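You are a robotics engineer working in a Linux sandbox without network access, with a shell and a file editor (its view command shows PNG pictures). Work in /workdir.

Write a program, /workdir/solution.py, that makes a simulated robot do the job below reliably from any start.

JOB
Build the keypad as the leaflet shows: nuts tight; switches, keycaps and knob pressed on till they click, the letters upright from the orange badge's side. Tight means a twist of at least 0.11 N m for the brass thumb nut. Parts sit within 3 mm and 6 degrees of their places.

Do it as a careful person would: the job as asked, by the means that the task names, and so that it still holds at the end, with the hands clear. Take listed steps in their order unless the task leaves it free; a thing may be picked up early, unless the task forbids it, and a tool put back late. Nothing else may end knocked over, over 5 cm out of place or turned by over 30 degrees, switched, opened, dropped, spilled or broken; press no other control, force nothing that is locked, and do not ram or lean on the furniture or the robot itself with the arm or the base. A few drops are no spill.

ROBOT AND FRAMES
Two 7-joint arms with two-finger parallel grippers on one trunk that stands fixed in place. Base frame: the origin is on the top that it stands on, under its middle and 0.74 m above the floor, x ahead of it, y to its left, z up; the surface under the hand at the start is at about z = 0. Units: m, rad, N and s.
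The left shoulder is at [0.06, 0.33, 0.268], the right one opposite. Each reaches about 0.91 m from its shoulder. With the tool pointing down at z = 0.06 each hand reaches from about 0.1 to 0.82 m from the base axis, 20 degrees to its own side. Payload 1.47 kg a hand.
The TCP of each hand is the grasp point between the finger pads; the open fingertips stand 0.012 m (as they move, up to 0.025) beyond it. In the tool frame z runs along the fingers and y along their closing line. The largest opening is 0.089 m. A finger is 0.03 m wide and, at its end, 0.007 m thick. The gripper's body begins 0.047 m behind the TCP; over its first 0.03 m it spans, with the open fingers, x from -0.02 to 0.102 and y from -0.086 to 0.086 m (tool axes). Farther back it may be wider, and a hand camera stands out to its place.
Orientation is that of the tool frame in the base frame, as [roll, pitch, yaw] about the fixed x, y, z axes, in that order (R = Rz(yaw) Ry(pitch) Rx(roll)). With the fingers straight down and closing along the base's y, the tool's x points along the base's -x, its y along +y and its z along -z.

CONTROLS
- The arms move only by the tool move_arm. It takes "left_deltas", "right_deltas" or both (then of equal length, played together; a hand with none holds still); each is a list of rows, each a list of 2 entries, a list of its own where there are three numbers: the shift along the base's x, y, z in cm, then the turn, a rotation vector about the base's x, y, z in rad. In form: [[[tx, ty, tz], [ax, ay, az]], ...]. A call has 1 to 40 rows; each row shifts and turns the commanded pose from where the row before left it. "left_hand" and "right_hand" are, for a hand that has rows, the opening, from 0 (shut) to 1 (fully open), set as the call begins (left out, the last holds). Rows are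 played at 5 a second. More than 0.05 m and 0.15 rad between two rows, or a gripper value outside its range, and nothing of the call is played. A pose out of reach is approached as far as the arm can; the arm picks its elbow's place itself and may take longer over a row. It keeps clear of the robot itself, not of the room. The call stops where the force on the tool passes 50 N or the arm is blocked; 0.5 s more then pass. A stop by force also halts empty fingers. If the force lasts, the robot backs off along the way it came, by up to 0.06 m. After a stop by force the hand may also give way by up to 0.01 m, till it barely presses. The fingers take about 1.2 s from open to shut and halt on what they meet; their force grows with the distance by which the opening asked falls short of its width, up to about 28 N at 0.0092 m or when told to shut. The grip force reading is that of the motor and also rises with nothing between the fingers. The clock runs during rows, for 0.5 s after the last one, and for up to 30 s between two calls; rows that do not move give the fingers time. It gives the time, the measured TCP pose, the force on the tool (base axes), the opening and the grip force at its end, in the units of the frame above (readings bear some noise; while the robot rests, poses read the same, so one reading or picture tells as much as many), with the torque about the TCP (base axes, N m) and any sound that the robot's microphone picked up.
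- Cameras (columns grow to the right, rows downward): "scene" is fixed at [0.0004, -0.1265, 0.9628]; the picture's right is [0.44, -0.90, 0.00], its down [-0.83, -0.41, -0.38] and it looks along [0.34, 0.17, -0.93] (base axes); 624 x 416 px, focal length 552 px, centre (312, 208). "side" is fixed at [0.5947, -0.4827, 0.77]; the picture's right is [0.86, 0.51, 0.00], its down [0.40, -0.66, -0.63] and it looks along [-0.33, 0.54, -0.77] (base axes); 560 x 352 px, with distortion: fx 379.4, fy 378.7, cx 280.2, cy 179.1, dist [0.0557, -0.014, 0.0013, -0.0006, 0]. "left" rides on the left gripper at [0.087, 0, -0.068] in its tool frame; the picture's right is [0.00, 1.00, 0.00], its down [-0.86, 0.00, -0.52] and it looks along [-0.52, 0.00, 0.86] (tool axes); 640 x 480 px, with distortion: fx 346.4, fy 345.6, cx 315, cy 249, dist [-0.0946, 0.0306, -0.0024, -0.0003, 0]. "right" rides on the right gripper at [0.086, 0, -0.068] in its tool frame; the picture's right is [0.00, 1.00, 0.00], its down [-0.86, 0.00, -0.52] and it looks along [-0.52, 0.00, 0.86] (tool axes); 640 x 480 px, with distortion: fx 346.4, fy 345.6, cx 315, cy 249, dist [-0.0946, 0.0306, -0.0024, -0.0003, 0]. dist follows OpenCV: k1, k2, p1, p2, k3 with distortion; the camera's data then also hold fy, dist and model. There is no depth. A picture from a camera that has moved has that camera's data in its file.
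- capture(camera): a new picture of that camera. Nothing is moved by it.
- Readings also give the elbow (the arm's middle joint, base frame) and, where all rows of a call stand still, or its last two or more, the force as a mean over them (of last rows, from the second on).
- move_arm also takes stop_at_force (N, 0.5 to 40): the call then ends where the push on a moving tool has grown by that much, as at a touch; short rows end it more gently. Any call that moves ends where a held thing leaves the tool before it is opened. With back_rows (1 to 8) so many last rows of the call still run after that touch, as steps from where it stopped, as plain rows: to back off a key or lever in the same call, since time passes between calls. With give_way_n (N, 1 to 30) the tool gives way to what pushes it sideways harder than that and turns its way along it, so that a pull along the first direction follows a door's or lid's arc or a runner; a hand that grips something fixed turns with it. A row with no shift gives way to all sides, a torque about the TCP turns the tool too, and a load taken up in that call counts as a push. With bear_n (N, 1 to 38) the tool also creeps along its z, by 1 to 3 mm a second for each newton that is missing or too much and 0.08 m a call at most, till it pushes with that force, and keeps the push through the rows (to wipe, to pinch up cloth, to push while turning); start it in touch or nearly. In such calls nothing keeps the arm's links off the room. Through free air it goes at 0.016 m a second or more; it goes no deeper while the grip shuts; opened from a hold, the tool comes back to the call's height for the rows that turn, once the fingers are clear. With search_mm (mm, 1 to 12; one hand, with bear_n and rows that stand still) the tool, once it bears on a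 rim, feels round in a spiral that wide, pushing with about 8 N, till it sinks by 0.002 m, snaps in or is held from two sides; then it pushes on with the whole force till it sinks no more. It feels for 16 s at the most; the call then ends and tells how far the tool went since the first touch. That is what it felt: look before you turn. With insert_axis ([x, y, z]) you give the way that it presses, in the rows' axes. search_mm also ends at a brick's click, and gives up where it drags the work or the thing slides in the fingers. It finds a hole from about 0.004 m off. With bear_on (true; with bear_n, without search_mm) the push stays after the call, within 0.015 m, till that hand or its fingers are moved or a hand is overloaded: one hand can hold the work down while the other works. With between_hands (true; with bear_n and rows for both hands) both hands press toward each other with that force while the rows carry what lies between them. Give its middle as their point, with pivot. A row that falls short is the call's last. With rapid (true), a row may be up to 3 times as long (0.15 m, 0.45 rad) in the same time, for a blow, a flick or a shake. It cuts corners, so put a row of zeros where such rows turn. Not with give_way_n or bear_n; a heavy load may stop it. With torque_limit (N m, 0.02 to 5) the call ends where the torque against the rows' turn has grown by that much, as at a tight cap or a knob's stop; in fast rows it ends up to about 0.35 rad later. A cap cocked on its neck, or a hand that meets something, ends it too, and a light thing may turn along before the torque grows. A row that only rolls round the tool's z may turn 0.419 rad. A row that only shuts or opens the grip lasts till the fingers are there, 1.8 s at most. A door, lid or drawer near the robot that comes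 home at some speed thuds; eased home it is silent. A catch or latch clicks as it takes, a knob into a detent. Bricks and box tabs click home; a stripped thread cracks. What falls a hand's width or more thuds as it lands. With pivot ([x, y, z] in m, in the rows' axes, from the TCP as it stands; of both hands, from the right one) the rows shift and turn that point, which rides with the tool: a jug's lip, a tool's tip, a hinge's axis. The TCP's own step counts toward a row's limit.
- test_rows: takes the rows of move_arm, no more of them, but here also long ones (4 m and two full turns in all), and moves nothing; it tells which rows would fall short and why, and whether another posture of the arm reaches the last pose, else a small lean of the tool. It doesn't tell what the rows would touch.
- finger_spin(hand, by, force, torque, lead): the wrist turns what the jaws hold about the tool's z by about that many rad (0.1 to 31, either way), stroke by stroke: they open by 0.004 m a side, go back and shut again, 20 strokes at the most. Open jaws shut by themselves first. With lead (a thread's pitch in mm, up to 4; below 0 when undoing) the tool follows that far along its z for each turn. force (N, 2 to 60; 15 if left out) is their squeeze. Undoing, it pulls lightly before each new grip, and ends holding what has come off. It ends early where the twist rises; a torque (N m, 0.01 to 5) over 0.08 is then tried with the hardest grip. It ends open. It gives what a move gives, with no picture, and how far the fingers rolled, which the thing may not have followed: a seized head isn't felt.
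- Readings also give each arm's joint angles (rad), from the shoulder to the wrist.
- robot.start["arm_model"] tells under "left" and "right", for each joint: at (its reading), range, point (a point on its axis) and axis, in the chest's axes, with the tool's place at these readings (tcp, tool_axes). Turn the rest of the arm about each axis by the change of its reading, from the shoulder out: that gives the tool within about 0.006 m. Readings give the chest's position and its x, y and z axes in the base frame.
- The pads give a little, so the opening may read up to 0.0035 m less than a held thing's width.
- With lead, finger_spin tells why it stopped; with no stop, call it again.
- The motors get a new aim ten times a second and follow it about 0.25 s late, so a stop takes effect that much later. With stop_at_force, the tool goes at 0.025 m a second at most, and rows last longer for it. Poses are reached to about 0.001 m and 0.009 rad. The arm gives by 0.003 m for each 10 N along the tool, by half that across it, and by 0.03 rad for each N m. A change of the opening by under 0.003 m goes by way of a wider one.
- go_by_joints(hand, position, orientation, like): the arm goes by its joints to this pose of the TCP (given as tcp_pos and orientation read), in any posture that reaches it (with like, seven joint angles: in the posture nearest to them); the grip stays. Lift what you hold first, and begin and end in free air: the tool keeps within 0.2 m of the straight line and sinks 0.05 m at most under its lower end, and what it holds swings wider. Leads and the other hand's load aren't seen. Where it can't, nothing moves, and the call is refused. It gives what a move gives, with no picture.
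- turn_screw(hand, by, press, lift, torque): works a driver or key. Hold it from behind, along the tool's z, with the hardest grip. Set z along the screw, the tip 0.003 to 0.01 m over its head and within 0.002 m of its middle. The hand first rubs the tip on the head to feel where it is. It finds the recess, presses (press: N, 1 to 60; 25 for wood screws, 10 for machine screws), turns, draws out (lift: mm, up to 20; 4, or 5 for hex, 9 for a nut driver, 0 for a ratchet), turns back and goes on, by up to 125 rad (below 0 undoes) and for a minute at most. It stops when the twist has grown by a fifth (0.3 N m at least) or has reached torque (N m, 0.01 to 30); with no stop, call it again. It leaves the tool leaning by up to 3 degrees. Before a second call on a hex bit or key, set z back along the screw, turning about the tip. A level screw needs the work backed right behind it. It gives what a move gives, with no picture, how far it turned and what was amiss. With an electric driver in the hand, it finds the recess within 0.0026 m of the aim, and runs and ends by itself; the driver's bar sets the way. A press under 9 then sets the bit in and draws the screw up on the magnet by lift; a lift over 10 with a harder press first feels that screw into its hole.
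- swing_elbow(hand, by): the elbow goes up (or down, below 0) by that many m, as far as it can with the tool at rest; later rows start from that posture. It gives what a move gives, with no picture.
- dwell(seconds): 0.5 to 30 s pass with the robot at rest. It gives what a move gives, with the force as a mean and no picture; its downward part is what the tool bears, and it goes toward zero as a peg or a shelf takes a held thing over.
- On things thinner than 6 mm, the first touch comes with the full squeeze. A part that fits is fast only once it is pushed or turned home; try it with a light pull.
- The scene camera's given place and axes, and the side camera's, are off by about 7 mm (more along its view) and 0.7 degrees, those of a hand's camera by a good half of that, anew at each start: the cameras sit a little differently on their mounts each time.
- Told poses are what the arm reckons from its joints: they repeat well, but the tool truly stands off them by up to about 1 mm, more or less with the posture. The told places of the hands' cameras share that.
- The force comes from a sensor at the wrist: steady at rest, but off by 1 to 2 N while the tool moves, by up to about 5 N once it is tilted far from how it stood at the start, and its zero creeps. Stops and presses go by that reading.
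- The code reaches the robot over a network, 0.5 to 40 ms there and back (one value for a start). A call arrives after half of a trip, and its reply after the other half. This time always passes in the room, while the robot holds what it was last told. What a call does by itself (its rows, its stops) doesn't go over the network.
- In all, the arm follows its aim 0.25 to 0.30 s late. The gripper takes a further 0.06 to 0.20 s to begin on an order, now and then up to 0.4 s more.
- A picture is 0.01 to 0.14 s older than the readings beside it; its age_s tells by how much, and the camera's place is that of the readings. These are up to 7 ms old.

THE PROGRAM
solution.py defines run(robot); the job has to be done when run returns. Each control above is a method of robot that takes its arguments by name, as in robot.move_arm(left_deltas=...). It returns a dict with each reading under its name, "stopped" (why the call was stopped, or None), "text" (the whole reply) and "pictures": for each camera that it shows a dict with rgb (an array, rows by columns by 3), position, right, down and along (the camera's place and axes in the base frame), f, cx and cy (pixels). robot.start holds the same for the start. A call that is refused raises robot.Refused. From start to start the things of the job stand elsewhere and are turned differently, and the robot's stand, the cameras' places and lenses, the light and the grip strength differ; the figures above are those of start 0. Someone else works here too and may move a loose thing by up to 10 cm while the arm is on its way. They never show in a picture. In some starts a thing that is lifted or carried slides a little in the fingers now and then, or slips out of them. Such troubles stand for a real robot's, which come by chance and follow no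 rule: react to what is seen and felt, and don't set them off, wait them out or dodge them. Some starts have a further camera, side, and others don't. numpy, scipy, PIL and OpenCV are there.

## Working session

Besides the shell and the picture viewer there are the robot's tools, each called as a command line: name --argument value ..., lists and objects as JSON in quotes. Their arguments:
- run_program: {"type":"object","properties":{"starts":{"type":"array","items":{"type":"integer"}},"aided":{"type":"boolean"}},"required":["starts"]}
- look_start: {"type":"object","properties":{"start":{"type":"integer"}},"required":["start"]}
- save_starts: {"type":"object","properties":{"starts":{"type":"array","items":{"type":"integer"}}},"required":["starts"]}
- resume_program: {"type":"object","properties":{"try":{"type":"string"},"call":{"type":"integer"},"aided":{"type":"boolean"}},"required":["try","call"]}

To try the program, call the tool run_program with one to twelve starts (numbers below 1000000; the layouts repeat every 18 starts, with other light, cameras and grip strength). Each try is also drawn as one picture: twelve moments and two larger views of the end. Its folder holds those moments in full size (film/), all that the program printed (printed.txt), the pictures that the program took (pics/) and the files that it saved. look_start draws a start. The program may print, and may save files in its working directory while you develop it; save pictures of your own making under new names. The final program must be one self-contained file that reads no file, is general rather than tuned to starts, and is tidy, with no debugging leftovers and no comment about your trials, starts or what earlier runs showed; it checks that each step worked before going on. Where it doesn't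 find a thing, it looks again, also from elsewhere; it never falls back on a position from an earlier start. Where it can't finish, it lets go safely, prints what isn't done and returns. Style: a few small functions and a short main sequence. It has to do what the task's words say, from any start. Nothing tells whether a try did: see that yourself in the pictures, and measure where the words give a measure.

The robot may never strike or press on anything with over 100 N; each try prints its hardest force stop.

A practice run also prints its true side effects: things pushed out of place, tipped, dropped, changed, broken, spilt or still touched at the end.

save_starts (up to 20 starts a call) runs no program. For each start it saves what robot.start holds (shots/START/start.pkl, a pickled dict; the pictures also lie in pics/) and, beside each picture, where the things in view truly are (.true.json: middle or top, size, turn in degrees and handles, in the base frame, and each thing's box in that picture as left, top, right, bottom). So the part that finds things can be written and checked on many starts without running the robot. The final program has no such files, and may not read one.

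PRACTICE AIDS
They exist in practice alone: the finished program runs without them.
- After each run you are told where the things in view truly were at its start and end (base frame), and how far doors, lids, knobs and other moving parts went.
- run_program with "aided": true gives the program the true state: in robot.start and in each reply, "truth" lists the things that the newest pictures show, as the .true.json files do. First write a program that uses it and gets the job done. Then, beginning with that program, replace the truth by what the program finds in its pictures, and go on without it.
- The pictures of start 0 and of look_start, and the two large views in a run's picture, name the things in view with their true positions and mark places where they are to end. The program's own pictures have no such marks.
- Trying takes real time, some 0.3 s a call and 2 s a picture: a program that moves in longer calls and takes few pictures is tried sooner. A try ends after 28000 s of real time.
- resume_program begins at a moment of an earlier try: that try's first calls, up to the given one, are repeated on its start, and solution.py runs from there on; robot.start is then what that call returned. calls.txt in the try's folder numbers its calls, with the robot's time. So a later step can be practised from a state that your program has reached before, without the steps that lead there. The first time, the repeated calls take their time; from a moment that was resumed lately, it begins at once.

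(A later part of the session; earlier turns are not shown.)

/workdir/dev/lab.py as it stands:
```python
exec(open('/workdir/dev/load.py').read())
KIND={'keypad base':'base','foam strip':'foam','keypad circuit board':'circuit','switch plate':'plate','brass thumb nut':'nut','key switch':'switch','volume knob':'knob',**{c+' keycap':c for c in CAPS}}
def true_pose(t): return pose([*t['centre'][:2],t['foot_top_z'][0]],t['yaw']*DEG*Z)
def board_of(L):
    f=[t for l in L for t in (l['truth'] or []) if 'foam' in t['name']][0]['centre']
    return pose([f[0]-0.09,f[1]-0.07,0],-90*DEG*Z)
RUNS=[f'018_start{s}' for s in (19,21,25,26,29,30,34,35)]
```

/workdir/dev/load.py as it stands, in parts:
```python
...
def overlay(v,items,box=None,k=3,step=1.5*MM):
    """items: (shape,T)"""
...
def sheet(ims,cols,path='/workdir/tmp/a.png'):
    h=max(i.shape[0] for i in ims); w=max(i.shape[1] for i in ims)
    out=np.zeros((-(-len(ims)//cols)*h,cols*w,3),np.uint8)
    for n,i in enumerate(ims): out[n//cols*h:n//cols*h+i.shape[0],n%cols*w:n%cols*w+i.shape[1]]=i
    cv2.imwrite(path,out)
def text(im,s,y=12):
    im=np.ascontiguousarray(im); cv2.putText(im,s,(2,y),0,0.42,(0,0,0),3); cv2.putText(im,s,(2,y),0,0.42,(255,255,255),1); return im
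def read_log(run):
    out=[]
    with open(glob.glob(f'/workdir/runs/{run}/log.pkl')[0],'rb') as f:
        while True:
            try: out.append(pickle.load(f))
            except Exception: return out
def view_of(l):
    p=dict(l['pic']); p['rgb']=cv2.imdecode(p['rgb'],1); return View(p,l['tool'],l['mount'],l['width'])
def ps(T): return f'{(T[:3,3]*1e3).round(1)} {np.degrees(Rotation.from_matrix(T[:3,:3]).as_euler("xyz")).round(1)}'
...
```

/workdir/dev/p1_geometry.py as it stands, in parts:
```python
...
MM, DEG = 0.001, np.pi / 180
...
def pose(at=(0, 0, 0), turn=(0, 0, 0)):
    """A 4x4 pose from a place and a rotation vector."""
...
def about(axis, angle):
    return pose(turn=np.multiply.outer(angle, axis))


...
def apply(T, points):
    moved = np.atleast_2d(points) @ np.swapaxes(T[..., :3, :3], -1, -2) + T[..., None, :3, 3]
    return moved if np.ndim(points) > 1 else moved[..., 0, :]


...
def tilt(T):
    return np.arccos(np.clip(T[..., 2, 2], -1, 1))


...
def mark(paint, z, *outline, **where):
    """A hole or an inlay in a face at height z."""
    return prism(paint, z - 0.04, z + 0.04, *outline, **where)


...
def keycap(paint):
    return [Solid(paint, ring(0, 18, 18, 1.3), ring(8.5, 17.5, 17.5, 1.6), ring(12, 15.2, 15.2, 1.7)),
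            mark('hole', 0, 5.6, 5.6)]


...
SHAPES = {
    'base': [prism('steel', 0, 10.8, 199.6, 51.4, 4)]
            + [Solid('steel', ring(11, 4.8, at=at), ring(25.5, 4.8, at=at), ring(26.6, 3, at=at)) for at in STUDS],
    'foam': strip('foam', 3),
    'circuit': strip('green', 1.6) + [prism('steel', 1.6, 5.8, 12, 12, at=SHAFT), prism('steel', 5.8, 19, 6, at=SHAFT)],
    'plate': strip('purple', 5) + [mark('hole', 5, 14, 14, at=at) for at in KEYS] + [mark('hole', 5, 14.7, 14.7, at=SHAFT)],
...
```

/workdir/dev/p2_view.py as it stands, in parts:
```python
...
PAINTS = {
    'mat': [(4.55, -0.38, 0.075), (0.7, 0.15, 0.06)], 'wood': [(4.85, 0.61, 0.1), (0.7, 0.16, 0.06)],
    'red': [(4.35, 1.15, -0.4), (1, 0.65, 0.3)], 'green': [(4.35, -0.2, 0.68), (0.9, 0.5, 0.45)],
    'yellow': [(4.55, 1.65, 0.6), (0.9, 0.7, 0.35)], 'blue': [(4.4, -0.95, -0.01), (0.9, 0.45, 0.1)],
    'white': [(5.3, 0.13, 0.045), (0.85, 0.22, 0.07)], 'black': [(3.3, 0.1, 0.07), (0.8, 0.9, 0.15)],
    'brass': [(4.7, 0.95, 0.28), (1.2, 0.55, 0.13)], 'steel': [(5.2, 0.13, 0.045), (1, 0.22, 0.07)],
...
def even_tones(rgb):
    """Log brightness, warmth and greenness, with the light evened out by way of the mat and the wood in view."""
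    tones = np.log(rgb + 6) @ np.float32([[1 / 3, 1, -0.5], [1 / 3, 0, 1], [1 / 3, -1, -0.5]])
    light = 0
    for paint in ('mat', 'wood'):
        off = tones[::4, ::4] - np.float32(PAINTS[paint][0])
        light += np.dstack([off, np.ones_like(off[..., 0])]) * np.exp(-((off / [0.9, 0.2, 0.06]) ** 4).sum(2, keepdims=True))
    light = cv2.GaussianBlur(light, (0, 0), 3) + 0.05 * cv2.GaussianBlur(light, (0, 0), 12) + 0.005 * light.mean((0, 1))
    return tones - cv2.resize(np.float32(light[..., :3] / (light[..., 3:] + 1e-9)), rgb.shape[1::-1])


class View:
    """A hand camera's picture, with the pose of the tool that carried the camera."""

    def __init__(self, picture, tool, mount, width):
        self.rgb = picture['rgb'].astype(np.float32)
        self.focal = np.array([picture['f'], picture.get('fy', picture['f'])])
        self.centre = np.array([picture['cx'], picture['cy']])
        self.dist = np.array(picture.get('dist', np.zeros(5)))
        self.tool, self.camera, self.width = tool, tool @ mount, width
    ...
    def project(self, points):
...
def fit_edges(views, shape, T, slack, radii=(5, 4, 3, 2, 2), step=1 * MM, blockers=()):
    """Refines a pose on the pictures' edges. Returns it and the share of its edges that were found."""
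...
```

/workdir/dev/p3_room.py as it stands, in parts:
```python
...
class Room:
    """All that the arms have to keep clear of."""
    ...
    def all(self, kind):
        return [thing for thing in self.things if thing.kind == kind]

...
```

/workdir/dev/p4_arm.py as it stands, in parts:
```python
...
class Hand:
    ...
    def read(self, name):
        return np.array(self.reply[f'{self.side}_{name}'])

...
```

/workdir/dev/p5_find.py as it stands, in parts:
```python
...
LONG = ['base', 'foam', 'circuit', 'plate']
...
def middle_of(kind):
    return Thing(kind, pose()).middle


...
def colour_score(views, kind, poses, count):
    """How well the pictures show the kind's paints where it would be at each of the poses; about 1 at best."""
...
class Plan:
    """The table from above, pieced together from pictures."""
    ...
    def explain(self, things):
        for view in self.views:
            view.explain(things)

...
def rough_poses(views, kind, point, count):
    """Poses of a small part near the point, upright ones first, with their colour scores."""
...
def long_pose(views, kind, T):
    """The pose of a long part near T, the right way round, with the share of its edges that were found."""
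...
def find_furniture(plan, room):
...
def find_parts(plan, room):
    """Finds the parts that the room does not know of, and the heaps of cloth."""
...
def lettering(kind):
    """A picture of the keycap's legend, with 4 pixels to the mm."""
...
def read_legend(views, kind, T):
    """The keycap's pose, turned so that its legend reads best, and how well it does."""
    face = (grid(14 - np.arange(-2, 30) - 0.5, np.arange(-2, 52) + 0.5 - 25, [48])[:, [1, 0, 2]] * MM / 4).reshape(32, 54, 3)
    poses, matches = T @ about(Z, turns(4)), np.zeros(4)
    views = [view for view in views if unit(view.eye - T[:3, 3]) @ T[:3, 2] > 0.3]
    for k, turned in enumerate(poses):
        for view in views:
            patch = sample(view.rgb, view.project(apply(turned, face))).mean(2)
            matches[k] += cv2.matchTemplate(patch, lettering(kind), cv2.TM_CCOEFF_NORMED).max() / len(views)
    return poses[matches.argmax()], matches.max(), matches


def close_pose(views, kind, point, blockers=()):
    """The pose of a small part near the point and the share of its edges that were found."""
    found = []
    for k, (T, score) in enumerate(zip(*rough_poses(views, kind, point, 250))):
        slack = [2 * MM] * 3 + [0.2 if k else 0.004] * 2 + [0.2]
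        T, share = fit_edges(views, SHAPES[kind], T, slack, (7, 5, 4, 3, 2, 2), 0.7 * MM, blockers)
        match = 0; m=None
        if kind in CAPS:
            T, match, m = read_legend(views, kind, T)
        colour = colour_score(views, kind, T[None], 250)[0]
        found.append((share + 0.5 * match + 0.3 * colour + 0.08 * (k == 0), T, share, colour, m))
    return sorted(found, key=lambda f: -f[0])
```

View /workdir/tmp/a.png

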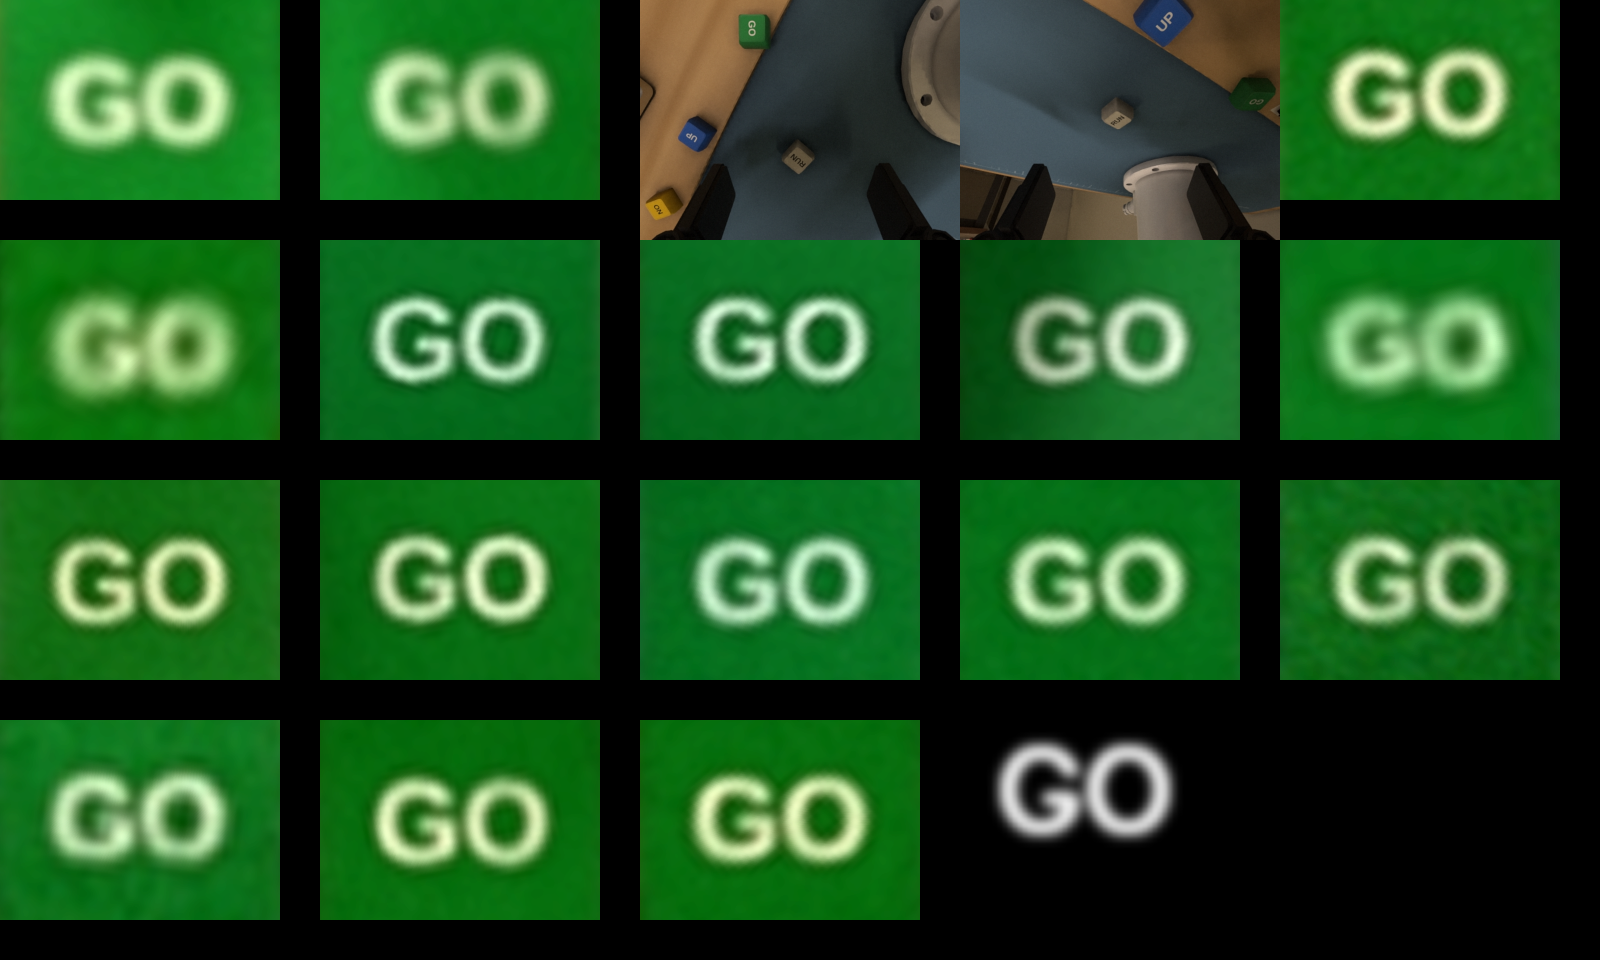

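```bash
cd /workdir; cat > tmp/v9.py <<'E'
exec(open('/workdir/dev/lab.py').read())
def cast(rgb):
    t=(np.log(rgb[::4,::4] + 6) @ np.float32([[1 / 3, 1, -0.5], [1 / 3, 0, 1], [1 / 3, -1, -0.5]])).reshape(-1,3)
    t=t[t[:,0]>3.5]
    H=0
    for p in ('mat','wood'):
        o=t-PAINTS[p][0]; H=H+np.histogram2d(o[:,1],o[:,2],[np.linspace(-.5,.5,51),np.linspace(-.15,.15,31)])[0]
    H=cv2.GaussianBlur(H,(0,0),2); i,j=np.unravel_index(H.argmax(),H.shape); return round(-.49+.02*i,2),round(-.145+.01*j,2)
for r in RUNS:
    L=read_log(r)
    for c in ('left','right'):
        A=np.array([cast(view_of(l).rgb) for l in L if l['cam']==c and l['tag']!='finger'])
        print(r[-2:],c,A[:4,0],A[:4,1],'all',np.percentile(A[:,0],[0,50,100]),np.percentile(A[:,1],[0,50,100]))
E
python3 tmp/v9.py
```

```text
19 left [-0.01 -0.01 -0.03 -0.03] [0.01 0.01 0.01 0.01] all [-0.03 -0.01  0.01] [0.01 0.01 0.02]
19 right [-0.01 -0.01 -0.03 -0.03] [0.01 0.01 0.01 0.01] all [-0.03 -0.01 -0.01] [0.01 0.01 0.02]
21 left [0.05 0.05 0.05 0.03] [-0.02 -0.01 -0.01 -0.02] all [0.03 0.05 0.07] [-0.02 -0.02 -0.01]
21 right [0.13 0.15 0.13 0.13] [-0.02 -0.01 -0.02 -0.02] all [-0.49  0.13  0.17] [-0.1  -0.02 -0.01]
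25 left [-0.11 -0.11 -0.11 -0.11] [0.01 0.01 0.01 0.01] all [-0.11 -0.11 -0.09] [0.01 0.01 0.02]
25 right [-0.05 -0.07 -0.07 -0.07] [-0. -0. -0. -0.] all [-0.07 -0.05 -0.05] [ 0.   -0.    0.01]
26 left [ 0.01 -0.01 -0.01 -0.01] [-0.03 -0.03 -0.02 -0.03] all [-0.01  0.01  0.09] [-0.03 -0.02  0.  ]
26 right [-0.01 -0.01 -0.03 -0.01] [-0.01 -0.01 -0.01 -0.01] all [-0.03 -0.01  0.01] [-0.01 -0.01 -0.01]
29 left [0.07 0.07 0.07 0.05] [0.01 0.01 0.01 0.01] all [0.05 0.07 0.11] [0.01  0.015 0.03 ]
29 right [0.09 0.09 0.07 0.09] [0.01 0.02 0.01 0.01] all [0.07 0.09 0.17] [0.01 0.01 0.04]
30 left [-0.09 -0.09 -0.09 -0.09] [0.01 0.01 0.01 0.01] all [-0.09 -0.07 -0.01] [0.   0.01 0.03]
30 right [ 0.01  0.01 -0.01 -0.01] [ 0.01  0.01  0.01 -0.  ] all [-0.49  0.01  0.03] [-0.05  0.01  0.02]
34 left [ 0.01  0.01  0.01 -0.01] [0.01 0.01 0.01 0.01] all [-0.01  0.01  0.01] [0.01 0.01 0.01]
34 right [ 0.01  0.01 -0.01  0.01] [0.01 0.01 0.01 0.01] all [-0.01  0.01  0.03] [0.   0.01 0.02]
35 left [0.07 0.07 0.07 0.07] [-0. -0. -0. -0.] all [0.07 0.07 0.09] [ 0.   -0.    0.01]
35 right [0.03 0.03 0.01 0.01] [ 0.01  0.01 -0.   -0.  ] all [0.01 0.02 0.07] [ 0.   -0.    0.02]
```

```bash
cd /workdir; python3 - <<'E'
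s=open('dev/p2_view.py').read()
a=s.index("    light = 0\n"); b=s.index("class View")
s=s[:a]+'''    off = tones[::4, ::4] - np.float32([PAINTS[paint][0] for paint in ('mat', 'wood')])[:, None, None]
    cast = np.zeros(3)
    for gate in ((1, 0.25, 0.08), (1, 0.15, 0.06), (1.3, 0.14, 0.05)):
        weight = np.exp(-(np.square(np.square((off - cast) / gate))).sum(3, keepdims=True)) + 1e-9
        cast = (off * weight).sum((0, 1, 2)) / weight.sum()
    light = np.concatenate([off * weight, weight], 3).sum(0)
    light = cv2.GaussianBlur(light, (0, 0), 3) + 0.05 * cv2.GaussianBlur(light, (0, 0), 12) + 0.005 * light.mean((0, 1))
    return tones - cv2.resize(np.float32(light[..., :3] / light[..., 3:]), rgb.shape[1::-1])


'''+s[b:]
open('dev/p2_view.py','w').write(s)
s=open('dev/p5_find.py').read()
s=s.replace('''    for k, (T, score) in enumerate(zip(*rough_poses(views, kind, point, 250))):
        slack = [2 * MM] * 3 + [0.2 if k else 0.004] * 2 + [0.2]
''','''    poses = rough_poses(views, kind, point, 250)[0][:5]
    for k, T in enumerate([*poses, *poses @ pose(middle_of(kind)) @ about(X, np.pi) @ pose(-middle_of(kind))]):
        slack = [2 * MM] * 3 + [0.2 if k else 0.004] * 2 + [0.2]
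''')
open('dev/p5_find.py','w').write(s)
E
python3 tmp/v7.py white,nut,switch,knob | cut -c1-140
```

```text
018_start19
  switch  n2  e[0.1 0.4 0.6] tilt 0/0 dy -0 share 0.69 col 0.64  alt -0.48 t174 0.6s
  switch  n2  e[-0.7 -0.6  0.4] tilt 100/99 dy 13 share 0.79 col 0.56  alt -0.27 t83 1.7s
  nut     n2  e[-0.1  0.2 -0.6] tilt 0/0 dy 0 share 0.61 col 1.02  alt -0.37 t178 2.8s
  nut     n2  e[-0.1  0.7 -0.3] tilt 0/0 dy 0 share 0.69 col 0.84  alt -0.36 t59 0.9s
  switch  n2  e[-0.2 -0.1  0.4] tilt 0/0 dy 1 share 0.82 col 0.76  alt -0.64 t166 0.7s
  switch  n2  e[0.4 0.7 0.1] tilt 0/0 dy 0 share 0.70 col 0.67  alt -0.55 t172 0.6s
  white   n2  e[ 1.1  0.1 -0.6] tilt 0/0 dy 0 share 0.65 col 1.00 [-0.03  0.95 -0.04  0.77] alt -0.75 t168 0.4s
  switch  n2  e[0.6 0.2 0.3] tilt 0/0 dy -0 share 0.85 col 0.76  alt -0.63 t164 0.6s
018_start21
  switch  n2  e[ 0.2 -0.3  1.6] tilt 0/0 dy 1 share 0.89 col 0.72  alt -0.46 t176 0.7s
  switch  n2  e[-0.1  0.1  0.6] tilt 0/0 dy 0 share 0.85 col 0.66  alt -0.57 t160 0.6s
  switch  n2  e[0.2 0.1 1.1] tilt 0/0 dy 0 share 0.89 col 0.70  alt -0.66 t164 0.7s
  switch  n2  e[ 0.4 -0.6  0.5] tilt 0/0 dy -0 share 0.89 col 0.79  alt -0.63 t161 0.7s
  nut     n2  e[-0.1  0.3 -0.8] tilt 0/0 dy 0 share 0.78 col 0.93  alt -0.46 t180 0.5s
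  nut     n2  e[-0.1 -0.6 -1.2] tilt 0/0 dy 0 share 0.85 col 0.83  alt -0.44 t180 0.6s
  white   n2  e[-0.1 -0.3 -0.4] tilt 0/0 dy -0 share 0.91 col 0.98 [ 0.93 -0.05  0.76 -0.04] alt -0.99 t164 0.5s
  switch  n2  e[ 0.   0.1 -0.4] tilt 0/0 dy -0 share 0.78 col 0.62  alt -0.47 t178 0.7s
018_start25
  switch  n2  e[0.5 0.1 0.2] tilt 0/0 dy 0 share 0.86 col 0.82  alt -0.61 t165 0.7s
  switch  n2  e[-0.1  0.5 -0.3] tilt 131/127 dy 1 share 0.71 col 0.68  alt -0.39 t28 0.7s
  nut     n2  e[ 0.5 -0.3 -0.4] tilt 0/0 dy 0 share 0.84 col 0.82  alt -0.43 t50 0.7s
  switch  n2  e[ 0.1 -0.1  0.6] tilt 0/0 dy -0 share 0.86 col 0.66  alt -0.53 t178 0.7s
  switch  n2  e[0.1 0.3 0.2] tilt 0/0 dy 0 share 0.86 col 0.78  alt -0.72 t166 0.7s
  switch  n2  e[ 0.1 -0.2  0. ] tilt 0/0 dy 0 share 0.87 col 0.80  alt -0.58 t179 0.7s
  nut     n2  e[ 0.4  0.3 -0.7] tilt 0/0 dy 0 share 0.84 col 0.83  alt -0.45 t179 0.5s
  white   n2 MOVED e[-25.3  12.8   2.9] tilt 79/0 dy -31 share 0.27 col -0.13 [ 0.17  0.03  0.14 -0.06] alt -0.01 t69 0.4s
018_start26
  switch  n2  e[-0.9 -0.3 -0.2] tilt 101/99 dy -1 share 0.70 col 0.79  alt -0.49 t0 0.6s
  white   n2  e[-0.3  0.3 -0.4] tilt 0/0 dy -1 share 0.87 col 1.02 [ 0.01  0.91 -0.03  0.72] alt -0.83 t159 0.4s
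  switch  n2  e[0.5 0.  0.4] tilt 0/0 dy 0 share 0.88 col 0.82  alt -0.65 t160 0.7s
  nut     n2  e[ 0.1  0.2 -0.3] tilt 0/0 dy 0 share 0.77 col 0.96  alt -0.43 t179 0.6s
  switch  n2  e[-0.3  0.5  0.9] tilt 12/12 dy 0 share 0.81 col 0.81  alt -0.65 t158 0.7s
  nut     n2  e[ 0.   0.1 -0.8] tilt 0/0 dy 0 share 0.76 col 1.01  alt -0.36 t180 0.6s
  switch  n2  e[-0.1  0.4  0.5] tilt 0/0 dy 0 share 0.88 col 0.71  alt -0.67 t170 0.7s
  switch  n2  e[-0.6  0.7  1. ] tilt 0/0 dy -0 share 0.83 col 0.73  alt -0.74 t167 0.7s
018_start29
  switch  n2  e[-0.6  0.1 -0.5] tilt 100/99 dy -1 share 0.77 col 0.63  alt -0.39 t78 0.7s
  switch  n2  e[ 0.2 -0.3 -0.1] tilt 0/0 dy -0 share 0.89 col 0.68  alt -0.56 t177 0.7s
  switch  n2  e[-0.6  0.1  0. ] tilt 0/0 dy -0 share 0.89 col 0.84  alt -0.61 t177 0.7s
  nut     n2  e[-0.4 -0.1 -0.9] tilt 0/0 dy 0 share 0.89 col 0.81  alt -0.46 t180 0.7s
  nut     n2  e[-0.  -0.  -0.8] tilt 0/0 dy 0 share 0.77 col 0.83  alt -0.41 t172 0.6s
  white   n2  e[-0.4 -0.4 -0.5] tilt 0/0 dy -0 share 0.93 col 1.03 [-0.02  0.73 -0.01  0.93] alt -0.94 t165 0.5s
  switch  n2  e[-0.2 -0.  -0.2] tilt 0/0 dy 1 share 0.83 col 0.72  alt -0.62 t161 0.7s
  switch  n2  e[-0.2  0.   0.6] tilt 0/0 dy 0 share 0.86 col 0.69  alt -0.46 t162 0.6s
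018_start30
  switch  n2  e[-0.2 -1.2  1.3] tilt 0/0 dy 0 share 0.75 col 0.66  alt -0.43 t174 0.8s
  white   n2  e[ 0.7 -1.2  1.2] tilt 0/0 dy -0 share 0.91 col 1.02 [-0.04  0.76 -0.03  0.93] alt -0.94 t167 0.5s
  switch  n2  e[ 0.9 -1.   1.6] tilt 0/0 dy 0 share 0.82 col 0.73  alt -0.61 t164 0.6s
  nut     n2  e[ 0.3 -2.   1. ] tilt 0/0 dy 0 share 0.81 col 0.87  alt -0.39 t176 0.5s
  switch  n2  e[0.6 0.5 1. ] tilt 0/0 dy 0 share 0.88 col 0.79  alt -0.63 t157 0.6s
  nut     n2  e[ 0.3 -0.1 -0.2] tilt 0/0 dy 0 share 0.84 col 1.00  alt -0.45 t179 0.5s
  switch  n2  e[ 0.1  0.6 -0.7] tilt 127/127 dy -0 share 0.75 col 0.59  alt -0.39 t0 0.6s
  switch  n2  e[0.4 0.  0.4] tilt 0/0 dy 0 share 0.85 col 0.67  alt -0.68 t164 0.6s
018_start34
  nut     n2  e[-0.6  0.1 -1.3] tilt 0/0 dy 0 share 0.76 col 0.84  alt -0.33 t50 0.5s
  switch  n2  e[ 0.  -0.4 -0.2] tilt 0/0 dy -0 share 0.87 col 0.75  alt -0.60 t178 0.6s
  nut     n2  e[ 0.   0.1 -0.9] tilt 0/0 dy 0 share 0.83 col 0.83  alt -0.40 t54 0.6s
  switch  n2  e[-0.  -0.2 -0.2] tilt 0/0 dy 0 share 0.84 col 0.70  alt -0.62 t161 0.7s
  switch  n2  e[-0.  -0.6 -0.4] tilt 0/0 dy -0 share 0.84 col 0.77  alt -0.58 t169 0.7s
  white   n2  e[-0.3 -0.2 -0.6] tilt 0/0 dy -0 share 0.86 col 0.96 [ 0.76 -0.01  0.93 -0.04] alt -0.56 t24 0.5s
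  switch  n2  e[-0.1 -0.3  0.5] tilt 0/0 dy -0 share 0.86 col 0.70  alt -0.68 t164 0.6s
  switch  n2  e[-0.2 -0.9 -0.6] tilt 104/99 dy -1 share 0.80 col 0.58  alt -0.43 t82 0.7s
018_start35
  nut     n2  e[-0.1 -0.3 -0.4] tilt 0/0 dy 0 share 0.68 col 0.85  alt -0.36 t178 0.5s
  switch  n2  e[0.3 0.1 0.8] tilt 0/0 dy -0 share 0.86 col 0.68  alt -0.60 t162 0.6s
  nut     n2  e[-0.3  0.5 -0.6] tilt 0/0 dy 0 share 0.76 col 0.83  alt -0.37 t179 0.5s
  switch  n2  e[0.7 0.  0.6] tilt 0/0 dy 1 share 0.71 col 0.71  alt -0.55 t169 0.7s
  switch  n2  e[ 0.4  0.2 -0.1] tilt 0/0 dy 1 share 0.75 col 0.79  alt -0.53 t161 0.7s
  switch  n2  e[-0.3 -0.3  0.1] tilt 0/0 dy -0 share 0.78 col 0.64  alt -0.49 t161 0.7s
  switch  n2  e[ 0.1 -0.2 -0.6] tilt 0/0 dy -0 share 0.77 col 0.70  alt -0.51 t157 0.6s
  white   n2  e[0.  0.4 2.9] tilt 6/180 dy 179 share 0.67 col 1.02 [0.1  0.13 0.1  0.14] alt -0.05 t177 0.7s
  knob    n2 MOVED e[0.9 0.8 2.6] tilt 0/0 dy 0 share 0.30 col 0.12  alt -0.17 t164 0.5s
```

```bash
cd /workdir; cat > tmp/v10.py <<'E'
exec(open('/workdir/dev/lab.py').read())
L=read_log('018_start35'); g=[l for l in L if isinstance(l['tag'],dict) and l['tag']['name']=='white keycap']; t=g[0]['tag']; V=[view_of(l) for l in g]
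for v in V: v.explain([Room().trunk])
F=close_pose(V,'white',np.array(t['centre'])); ims=[]
for f in F: print(round(f[0],2),ps(f[1]@pose(middle_of('white'))),f[2:4])
Tt=pose(t['centre'],t['yaw']*DEG*Z)@about(X,np.pi)@pose(-middle_of('white'))
T2,s=fit_edges(V,SHAPES['white'],Tt,[2*MM]*3+[.2]*3,(7,5,4,3,2,2),0.7*MM); print(ps(T2@pose(middle_of('white'))),s,colour_score(V,'white',np.array([T2,F[0][1]]),250))
for T in (None,F[0][1],T2):
    for v in V:
        u=v.project(np.array(t['centre'])); ims.append(overlay(v,[] if T is None else [(SHAPES['white'],T)],box=(u[0]-50,u[1]-50,u[0]+50,u[1]+50),k=4,step=0.7*MM))
sheet(ims,4)
E
python3 tmp/v10.py
```

```text
1.05 [ 391.  -310.6    8.9] [  6.    1.7 108.4] (np.float32(0.678785), np.float32(1.0177051))
1.05 [ 391.  -310.6    8.9] [  5.7   1.6 108.4] (np.float32(0.6742888), np.float32(1.016734))
1.05 [ 391.  -310.6    8.9] [  5.8   1.6 108.4] (np.float32(0.67160475), np.float32(1.0167193))
1.04 [ 391.  -310.6    8.9] [  5.8   1.7 108.4] (np.float32(0.6687721), np.float32(1.0211651))
1.0 [ 390.5 -311.     5.3] [-177.2   -0.1  108.4] (np.float32(0.71183735), np.float32(0.96801007))
1.0 [ 390.5 -311.     5.3] [ 179.9   -2.8 -161.6] (np.float32(0.70712656), np.float32(0.9677927))
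1.0 [ 391.  -310.6    8.9] [   0.    -0.  -161.1] (np.float32(0.5486691), np.float32(1.0128071))
1.0 [ 390.5 -311.     5.3] [177.2   0.1 -71.7] (np.float32(0.7047619), np.float32(0.9718547))
0.99 [ 390.5 -311.     5.3] [ 179.9   -2.8 -161.7] (np.float32(0.70237964), np.float32(0.967922))
0.99 [ 390.5 -311.     5.3] [ 179.9   -2.8 -161.6] (np.float32(0.70231366), np.float32(0.96785164))
[ 390.9 -310.9    5.3] [-179.6    0.2  -71.1] 0.67114913 [0.933 1.044]
```

View /workdir/tmp/a.png

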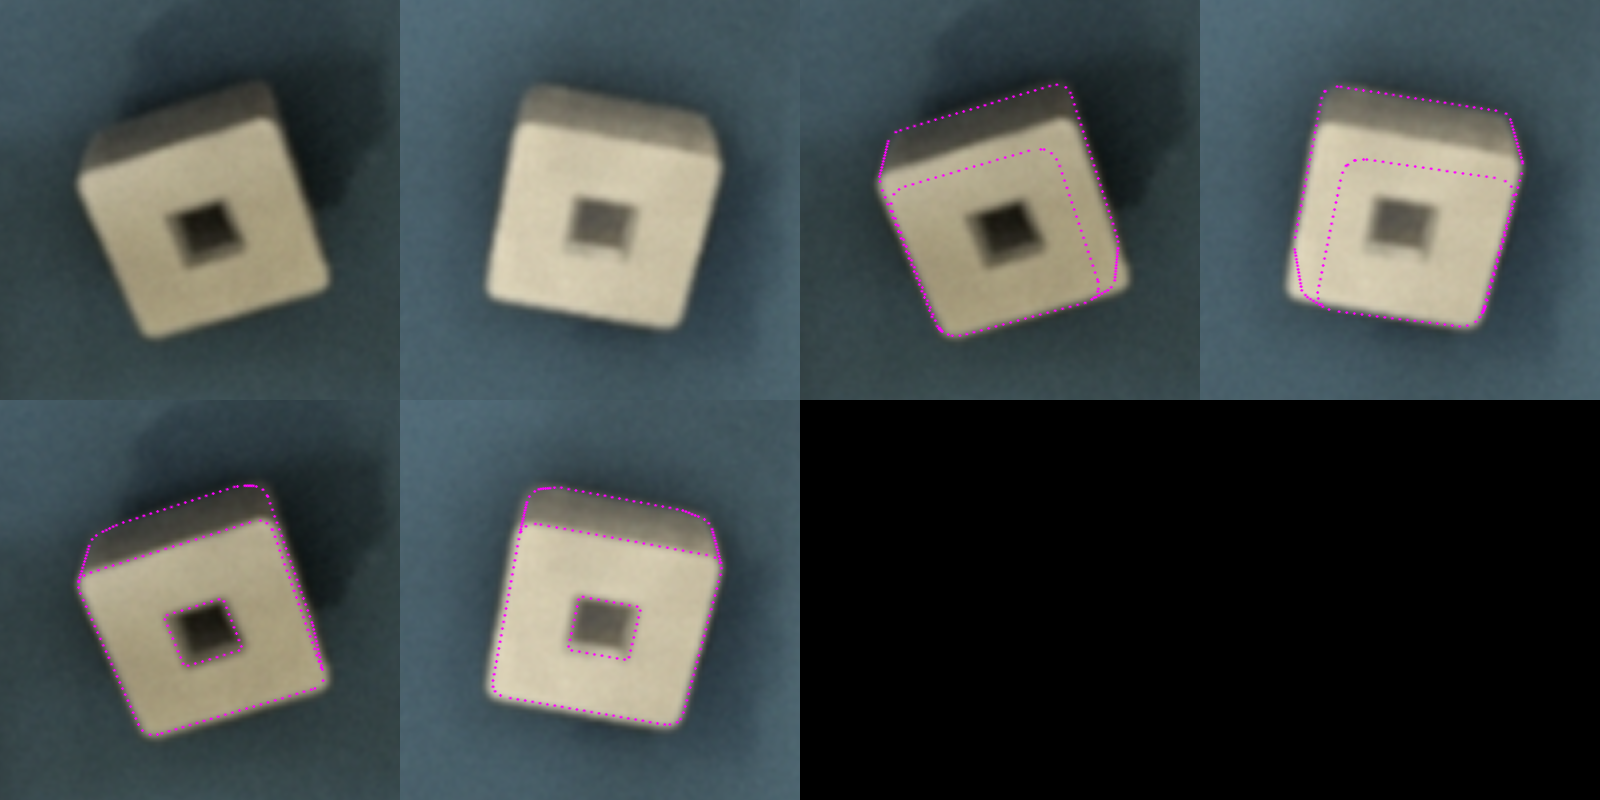

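```bash
cd /workdir; python3 - <<'E'
s=open('dev/p5_find.py').read()
s=s.replace("matches[k] += cv2.matchTemplate(patch, lettering(kind), cv2.TM_CCOEFF_NORMED).max() / len(views)","matches[k] += (cv2.matchTemplate(patch, lettering(kind), cv2.TM_CCOEFF_NORMED).max() - 0.55) / len(views)")
open('dev/p5_find.py','w').write(s)
s=open('dev/p1_geometry.py').read()
s=s.replace("mark('hole', 0, 5.6, 5.6)","mark('hole', 0, 5.8, 5.8)")
open('dev/p1_geometry.py','w').write(s)
E
cat > tmp/v11.py <<'E'
exec(open('/workdir/dev/lab.py').read())
import itertools
ims=[]
for r in RUNS:
    L=read_log(r); C=[l for l in L if isinstance(l['tag'],dict)]; print(r)
    SV=[view_of(l) for l in L if l['tag']=='survey']
    room=Room(); plan=Plan(SV,room); plan.explain(room.things); find_furniture(plan,room); plan=Plan(SV,room); find_parts(plan,room)
    for _,g in itertools.groupby(C,key=lambda l:str(l['tag'])):
        g=list(g); t=g[0]['tag']; kind=KIND.get(t['name'])
        if kind not in LONG: continue
        part=room.all(kind)[0]
        V=[view_of(l) for l in g]; t0=time.time()
        for v in V: v.explain([o for o in room.things if o is not part])
        T,share,col,det=long_pose(V,kind,part.pose)
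        e=(apply(T,middle_of(kind))-t['centre'])*1e3; dy=(np.degrees(np.arctan2(T[1,0],T[0,0]))-t['yaw']+180)%360-180
        print(f'  {kind:7} n{len(V)} e{e.round(1)} tilt {tilt(T)/DEG:.1f}/{t["tilt"]} dy {dy:.1f} share {share:.2f} col {col:.2f}',np.round(det,2),f'{time.time()-t0:.1f}s')
        if kind=='circuit': ims+=[text(overlay(v,[(SHAPES[kind],T)],k=1,step=3*MM),r[-2:]) for v in V]
sheet([cv2.resize(i,None,fx=0.7,fy=0.7,interpolation=cv2.INTER_AREA) for i in ims],4)
E
python3 tmp/v11.py
```

```text
018_start19
  plate   n2 e[-0.3  0.1 -0.5] tilt 0.7/0 dy 0.0 share 0.90 col 1.37 [0.94 0.29] 0.3s
  foam    n2 e[-0.5  0.3 -0.9] tilt 0.4/0 dy 0.0 share 0.79 col 1.55 [0.73 0.02] 0.2s
  base    n2 e[ 0.5  0.9 -0.9] tilt 0.5/0 dy -0.4 share 0.78 col 1.36 [0.6  0.02] 0.2s
  circuit n2 e[ 0.5  0.6 -1.8] tilt 0.7/0 dy 0.0 share 0.83 col 1.38 [0.71 0.23] 0.2s
018_start21
  plate   n2 e[ 0.   0.1 -0.1] tilt 0.3/0 dy -0.0 share 0.96 col 1.35 [0.98 0.38] 0.3s
  foam    n2 e[ 0.1 -0.6 -1.1] tilt 0.5/0 dy -0.1 share 0.82 col 1.30 [0.77 0.07] 0.2s
  base    n2 e[ 0.   0.2 -1.2] tilt 0.3/0 dy -0.3 share 0.67 col 1.33 [0.66 0.07] 0.3s
  circuit n2 e[-0.2 -0.3 -1.6] tilt 0.1/0 dy 0.1 share 0.86 col 1.41 [0.78 0.33] 0.3s
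018_start25
  plate   n2 e[ 0.1 -0.2 -0.7] tilt 0.6/0 dy 0.1 share 0.93 col 1.36 [0.99 0.38] 0.3s
  foam    n2 e[-0.  -0.1 -0.6] tilt 0.5/0 dy 0.1 share 0.83 col 1.46 [0.92 0.08] 0.2s
  base    n2 e[ 0.4  0.2 -0.8] tilt 1.1/0 dy 0.1 share 0.82 col 1.34 [0.75 0.04] 0.2s
  circuit n2 e[-0.  -0.2 -1.2] tilt 0.1/0 dy 0.1 share 0.82 col 1.26 [0.82 0.27] 0.3s
018_start26
  plate   n2 e[ 0.2 -0.2 -0.4] tilt 0.3/0 dy -0.0 share 0.92 col 1.35 [1.  0.3] 0.4s
  foam    n2 e[ 0.1  0.2 -0.6] tilt 0.7/0 dy 0.1 share 0.85 col 1.52 [0.91 0.03] 0.2s
  base    n2 e[-0.3 -0.  -0. ] tilt 1.5/0 dy 0.1 share 0.84 col 1.36 [0.76 0.04] 0.2s
  circuit n2 e[ 0.2  0.5 -0.5] tilt 0.2/0 dy 0.0 share 0.86 col 1.42 [0.84 0.34] 0.3s
018_start29
  plate   n2 e[ 0.5 -0.  -1.2] tilt 0.4/0 dy -0.1 share 0.80 col 1.38 [0.91 0.35] 0.5s
  foam    n2 e[ 0.2 -0.8 -1.3] tilt 0.6/0 dy -0.0 share 0.95 col 1.53 [0.79 0.1 ] 0.3s
  base    n2 e[-1.2  0.5 -6.7] tilt 6.4/0 dy -0.2 share 0.77 col 1.42 [0.54 0.06] 0.3s
  circuit n2 e[-0.   0.3 -1.1] tilt 13.6/14 dy 0.4 share 0.86 col 1.37 [0.86 0.28] 0.3s
018_start30
  plate   n2 e[ 1.1 -0.8  0.4] tilt 0.3/0 dy 0.1 share 0.84 col 1.37 [0.98 0.31] 0.4s
  foam    n2 e[ 1.3 -0.6  1. ] tilt 0.8/0 dy 0.2 share 0.98 col 1.52 [0.92 0.03] 0.2s
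  base    n2 e[ 0.2 -0.9 -3.8] tilt 6.2/0 dy 0.1 share 0.77 col 1.43 [0.54 0.05] 0.3s
  circuit n2 e[0.4 0.2 0.2] tilt 7.9/7 dy 0.3 share 0.90 col 1.54 [0.81 0.35] 0.4s
018_start34
  plate   n2 e[-0.5 -0.2 -1.3] tilt 0.1/0 dy -0.0 share 0.89 col 1.36 [0.97 0.43] 0.3s
  foam    n2 e[-0.8 -0.1 -1.3] tilt 0.1/0 dy -0.0 share 0.91 col 1.51 [0.82 0.06] 0.2s
  base    n2 e[-0.3 -0.5 -1.1] tilt 0.8/0 dy 0.1 share 0.80 col 1.36 [0.68 0.09] 0.2s
  circuit n2 e[-0.2 -0.5 -1.3] tilt 0.1/0 dy -0.0 share 0.91 col 1.48 [0.8  0.33] 0.3s
018_start35
  plate   n2 e[-0.   0.  -0.8] tilt 0.6/0 dy 0.0 share 0.91 col 1.38 [0.96 0.4 ] 0.4s
  foam    n2 e[ 0.2 -0.  -0.4] tilt 0.3/0 dy 0.1 share 0.90 col 1.46 [0.89 0.03] 0.3s
  base    n2 e[ 0.3 -0.1  0.7] tilt 1.6/0 dy -0.1 share 0.82 col 1.35 [0.77 0.05] 0.3s
  circuit n2 e[ 0.3 -0.5 -1.5] tilt 24.7/25 dy -0.2 share 0.85 col 1.30 [0.72 0.3 ] 0.3s
```

View /workdir/tmp/a.png

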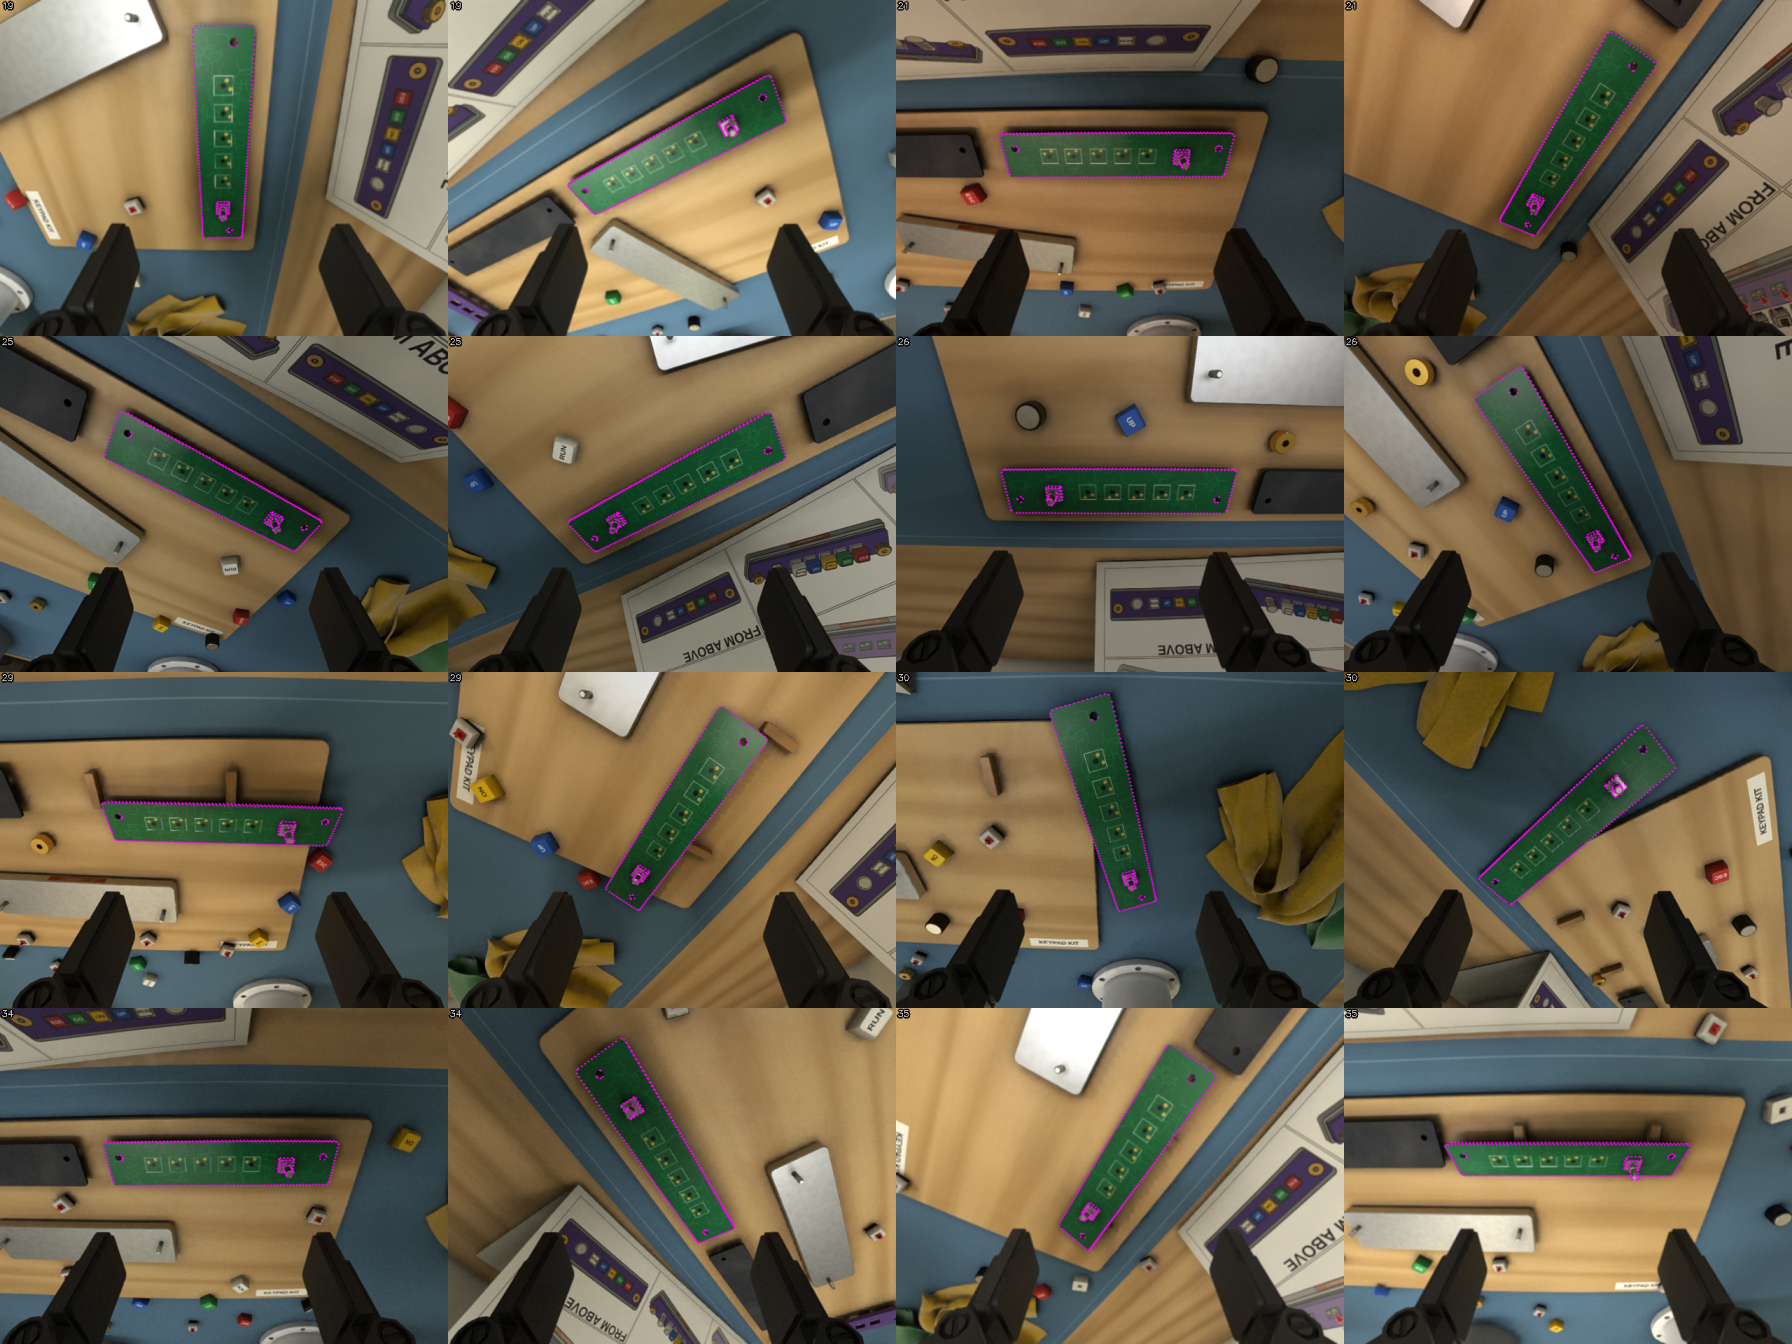

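```bash
cd /workdir; cp -r dev old/dev_ctx5; grep -hn "pick(\|pick2(" old/*.py | grep -v "^.*def " | cut -c1-200 | sort | uniq | head -20; grep -h "finger_spin" runs/01[0-6]*/out.txt runs/01[0-6]*/printed.txt 2>/dev/null | cut -c1-330 | head -12
```

```text
11:    H=pick(b,h,'nut',T,0.0177,0.0035,(np.pi/2,))
4:        H=pick(b,h,'nut',T,0.0177,0.0035,(0,) if h=='left' else (np.pi/2,))
4:    H=pick2(b,h,'red',at(260,-317,0,102),0.018,0.002,[(0,0),(0,1)],dx=0.0)
7:    H=pick2(b,h,'switch',at(184,-157,0,-104),0.0147,0.0054,[(q,0),(q,1),(0,0),(0,1)],dx=0.003)
9:    H=pick2(b,h,'green',at(130,-149,0,-35),0.018,0.002,[(0,0),(0,1)],dx=0.004)
```

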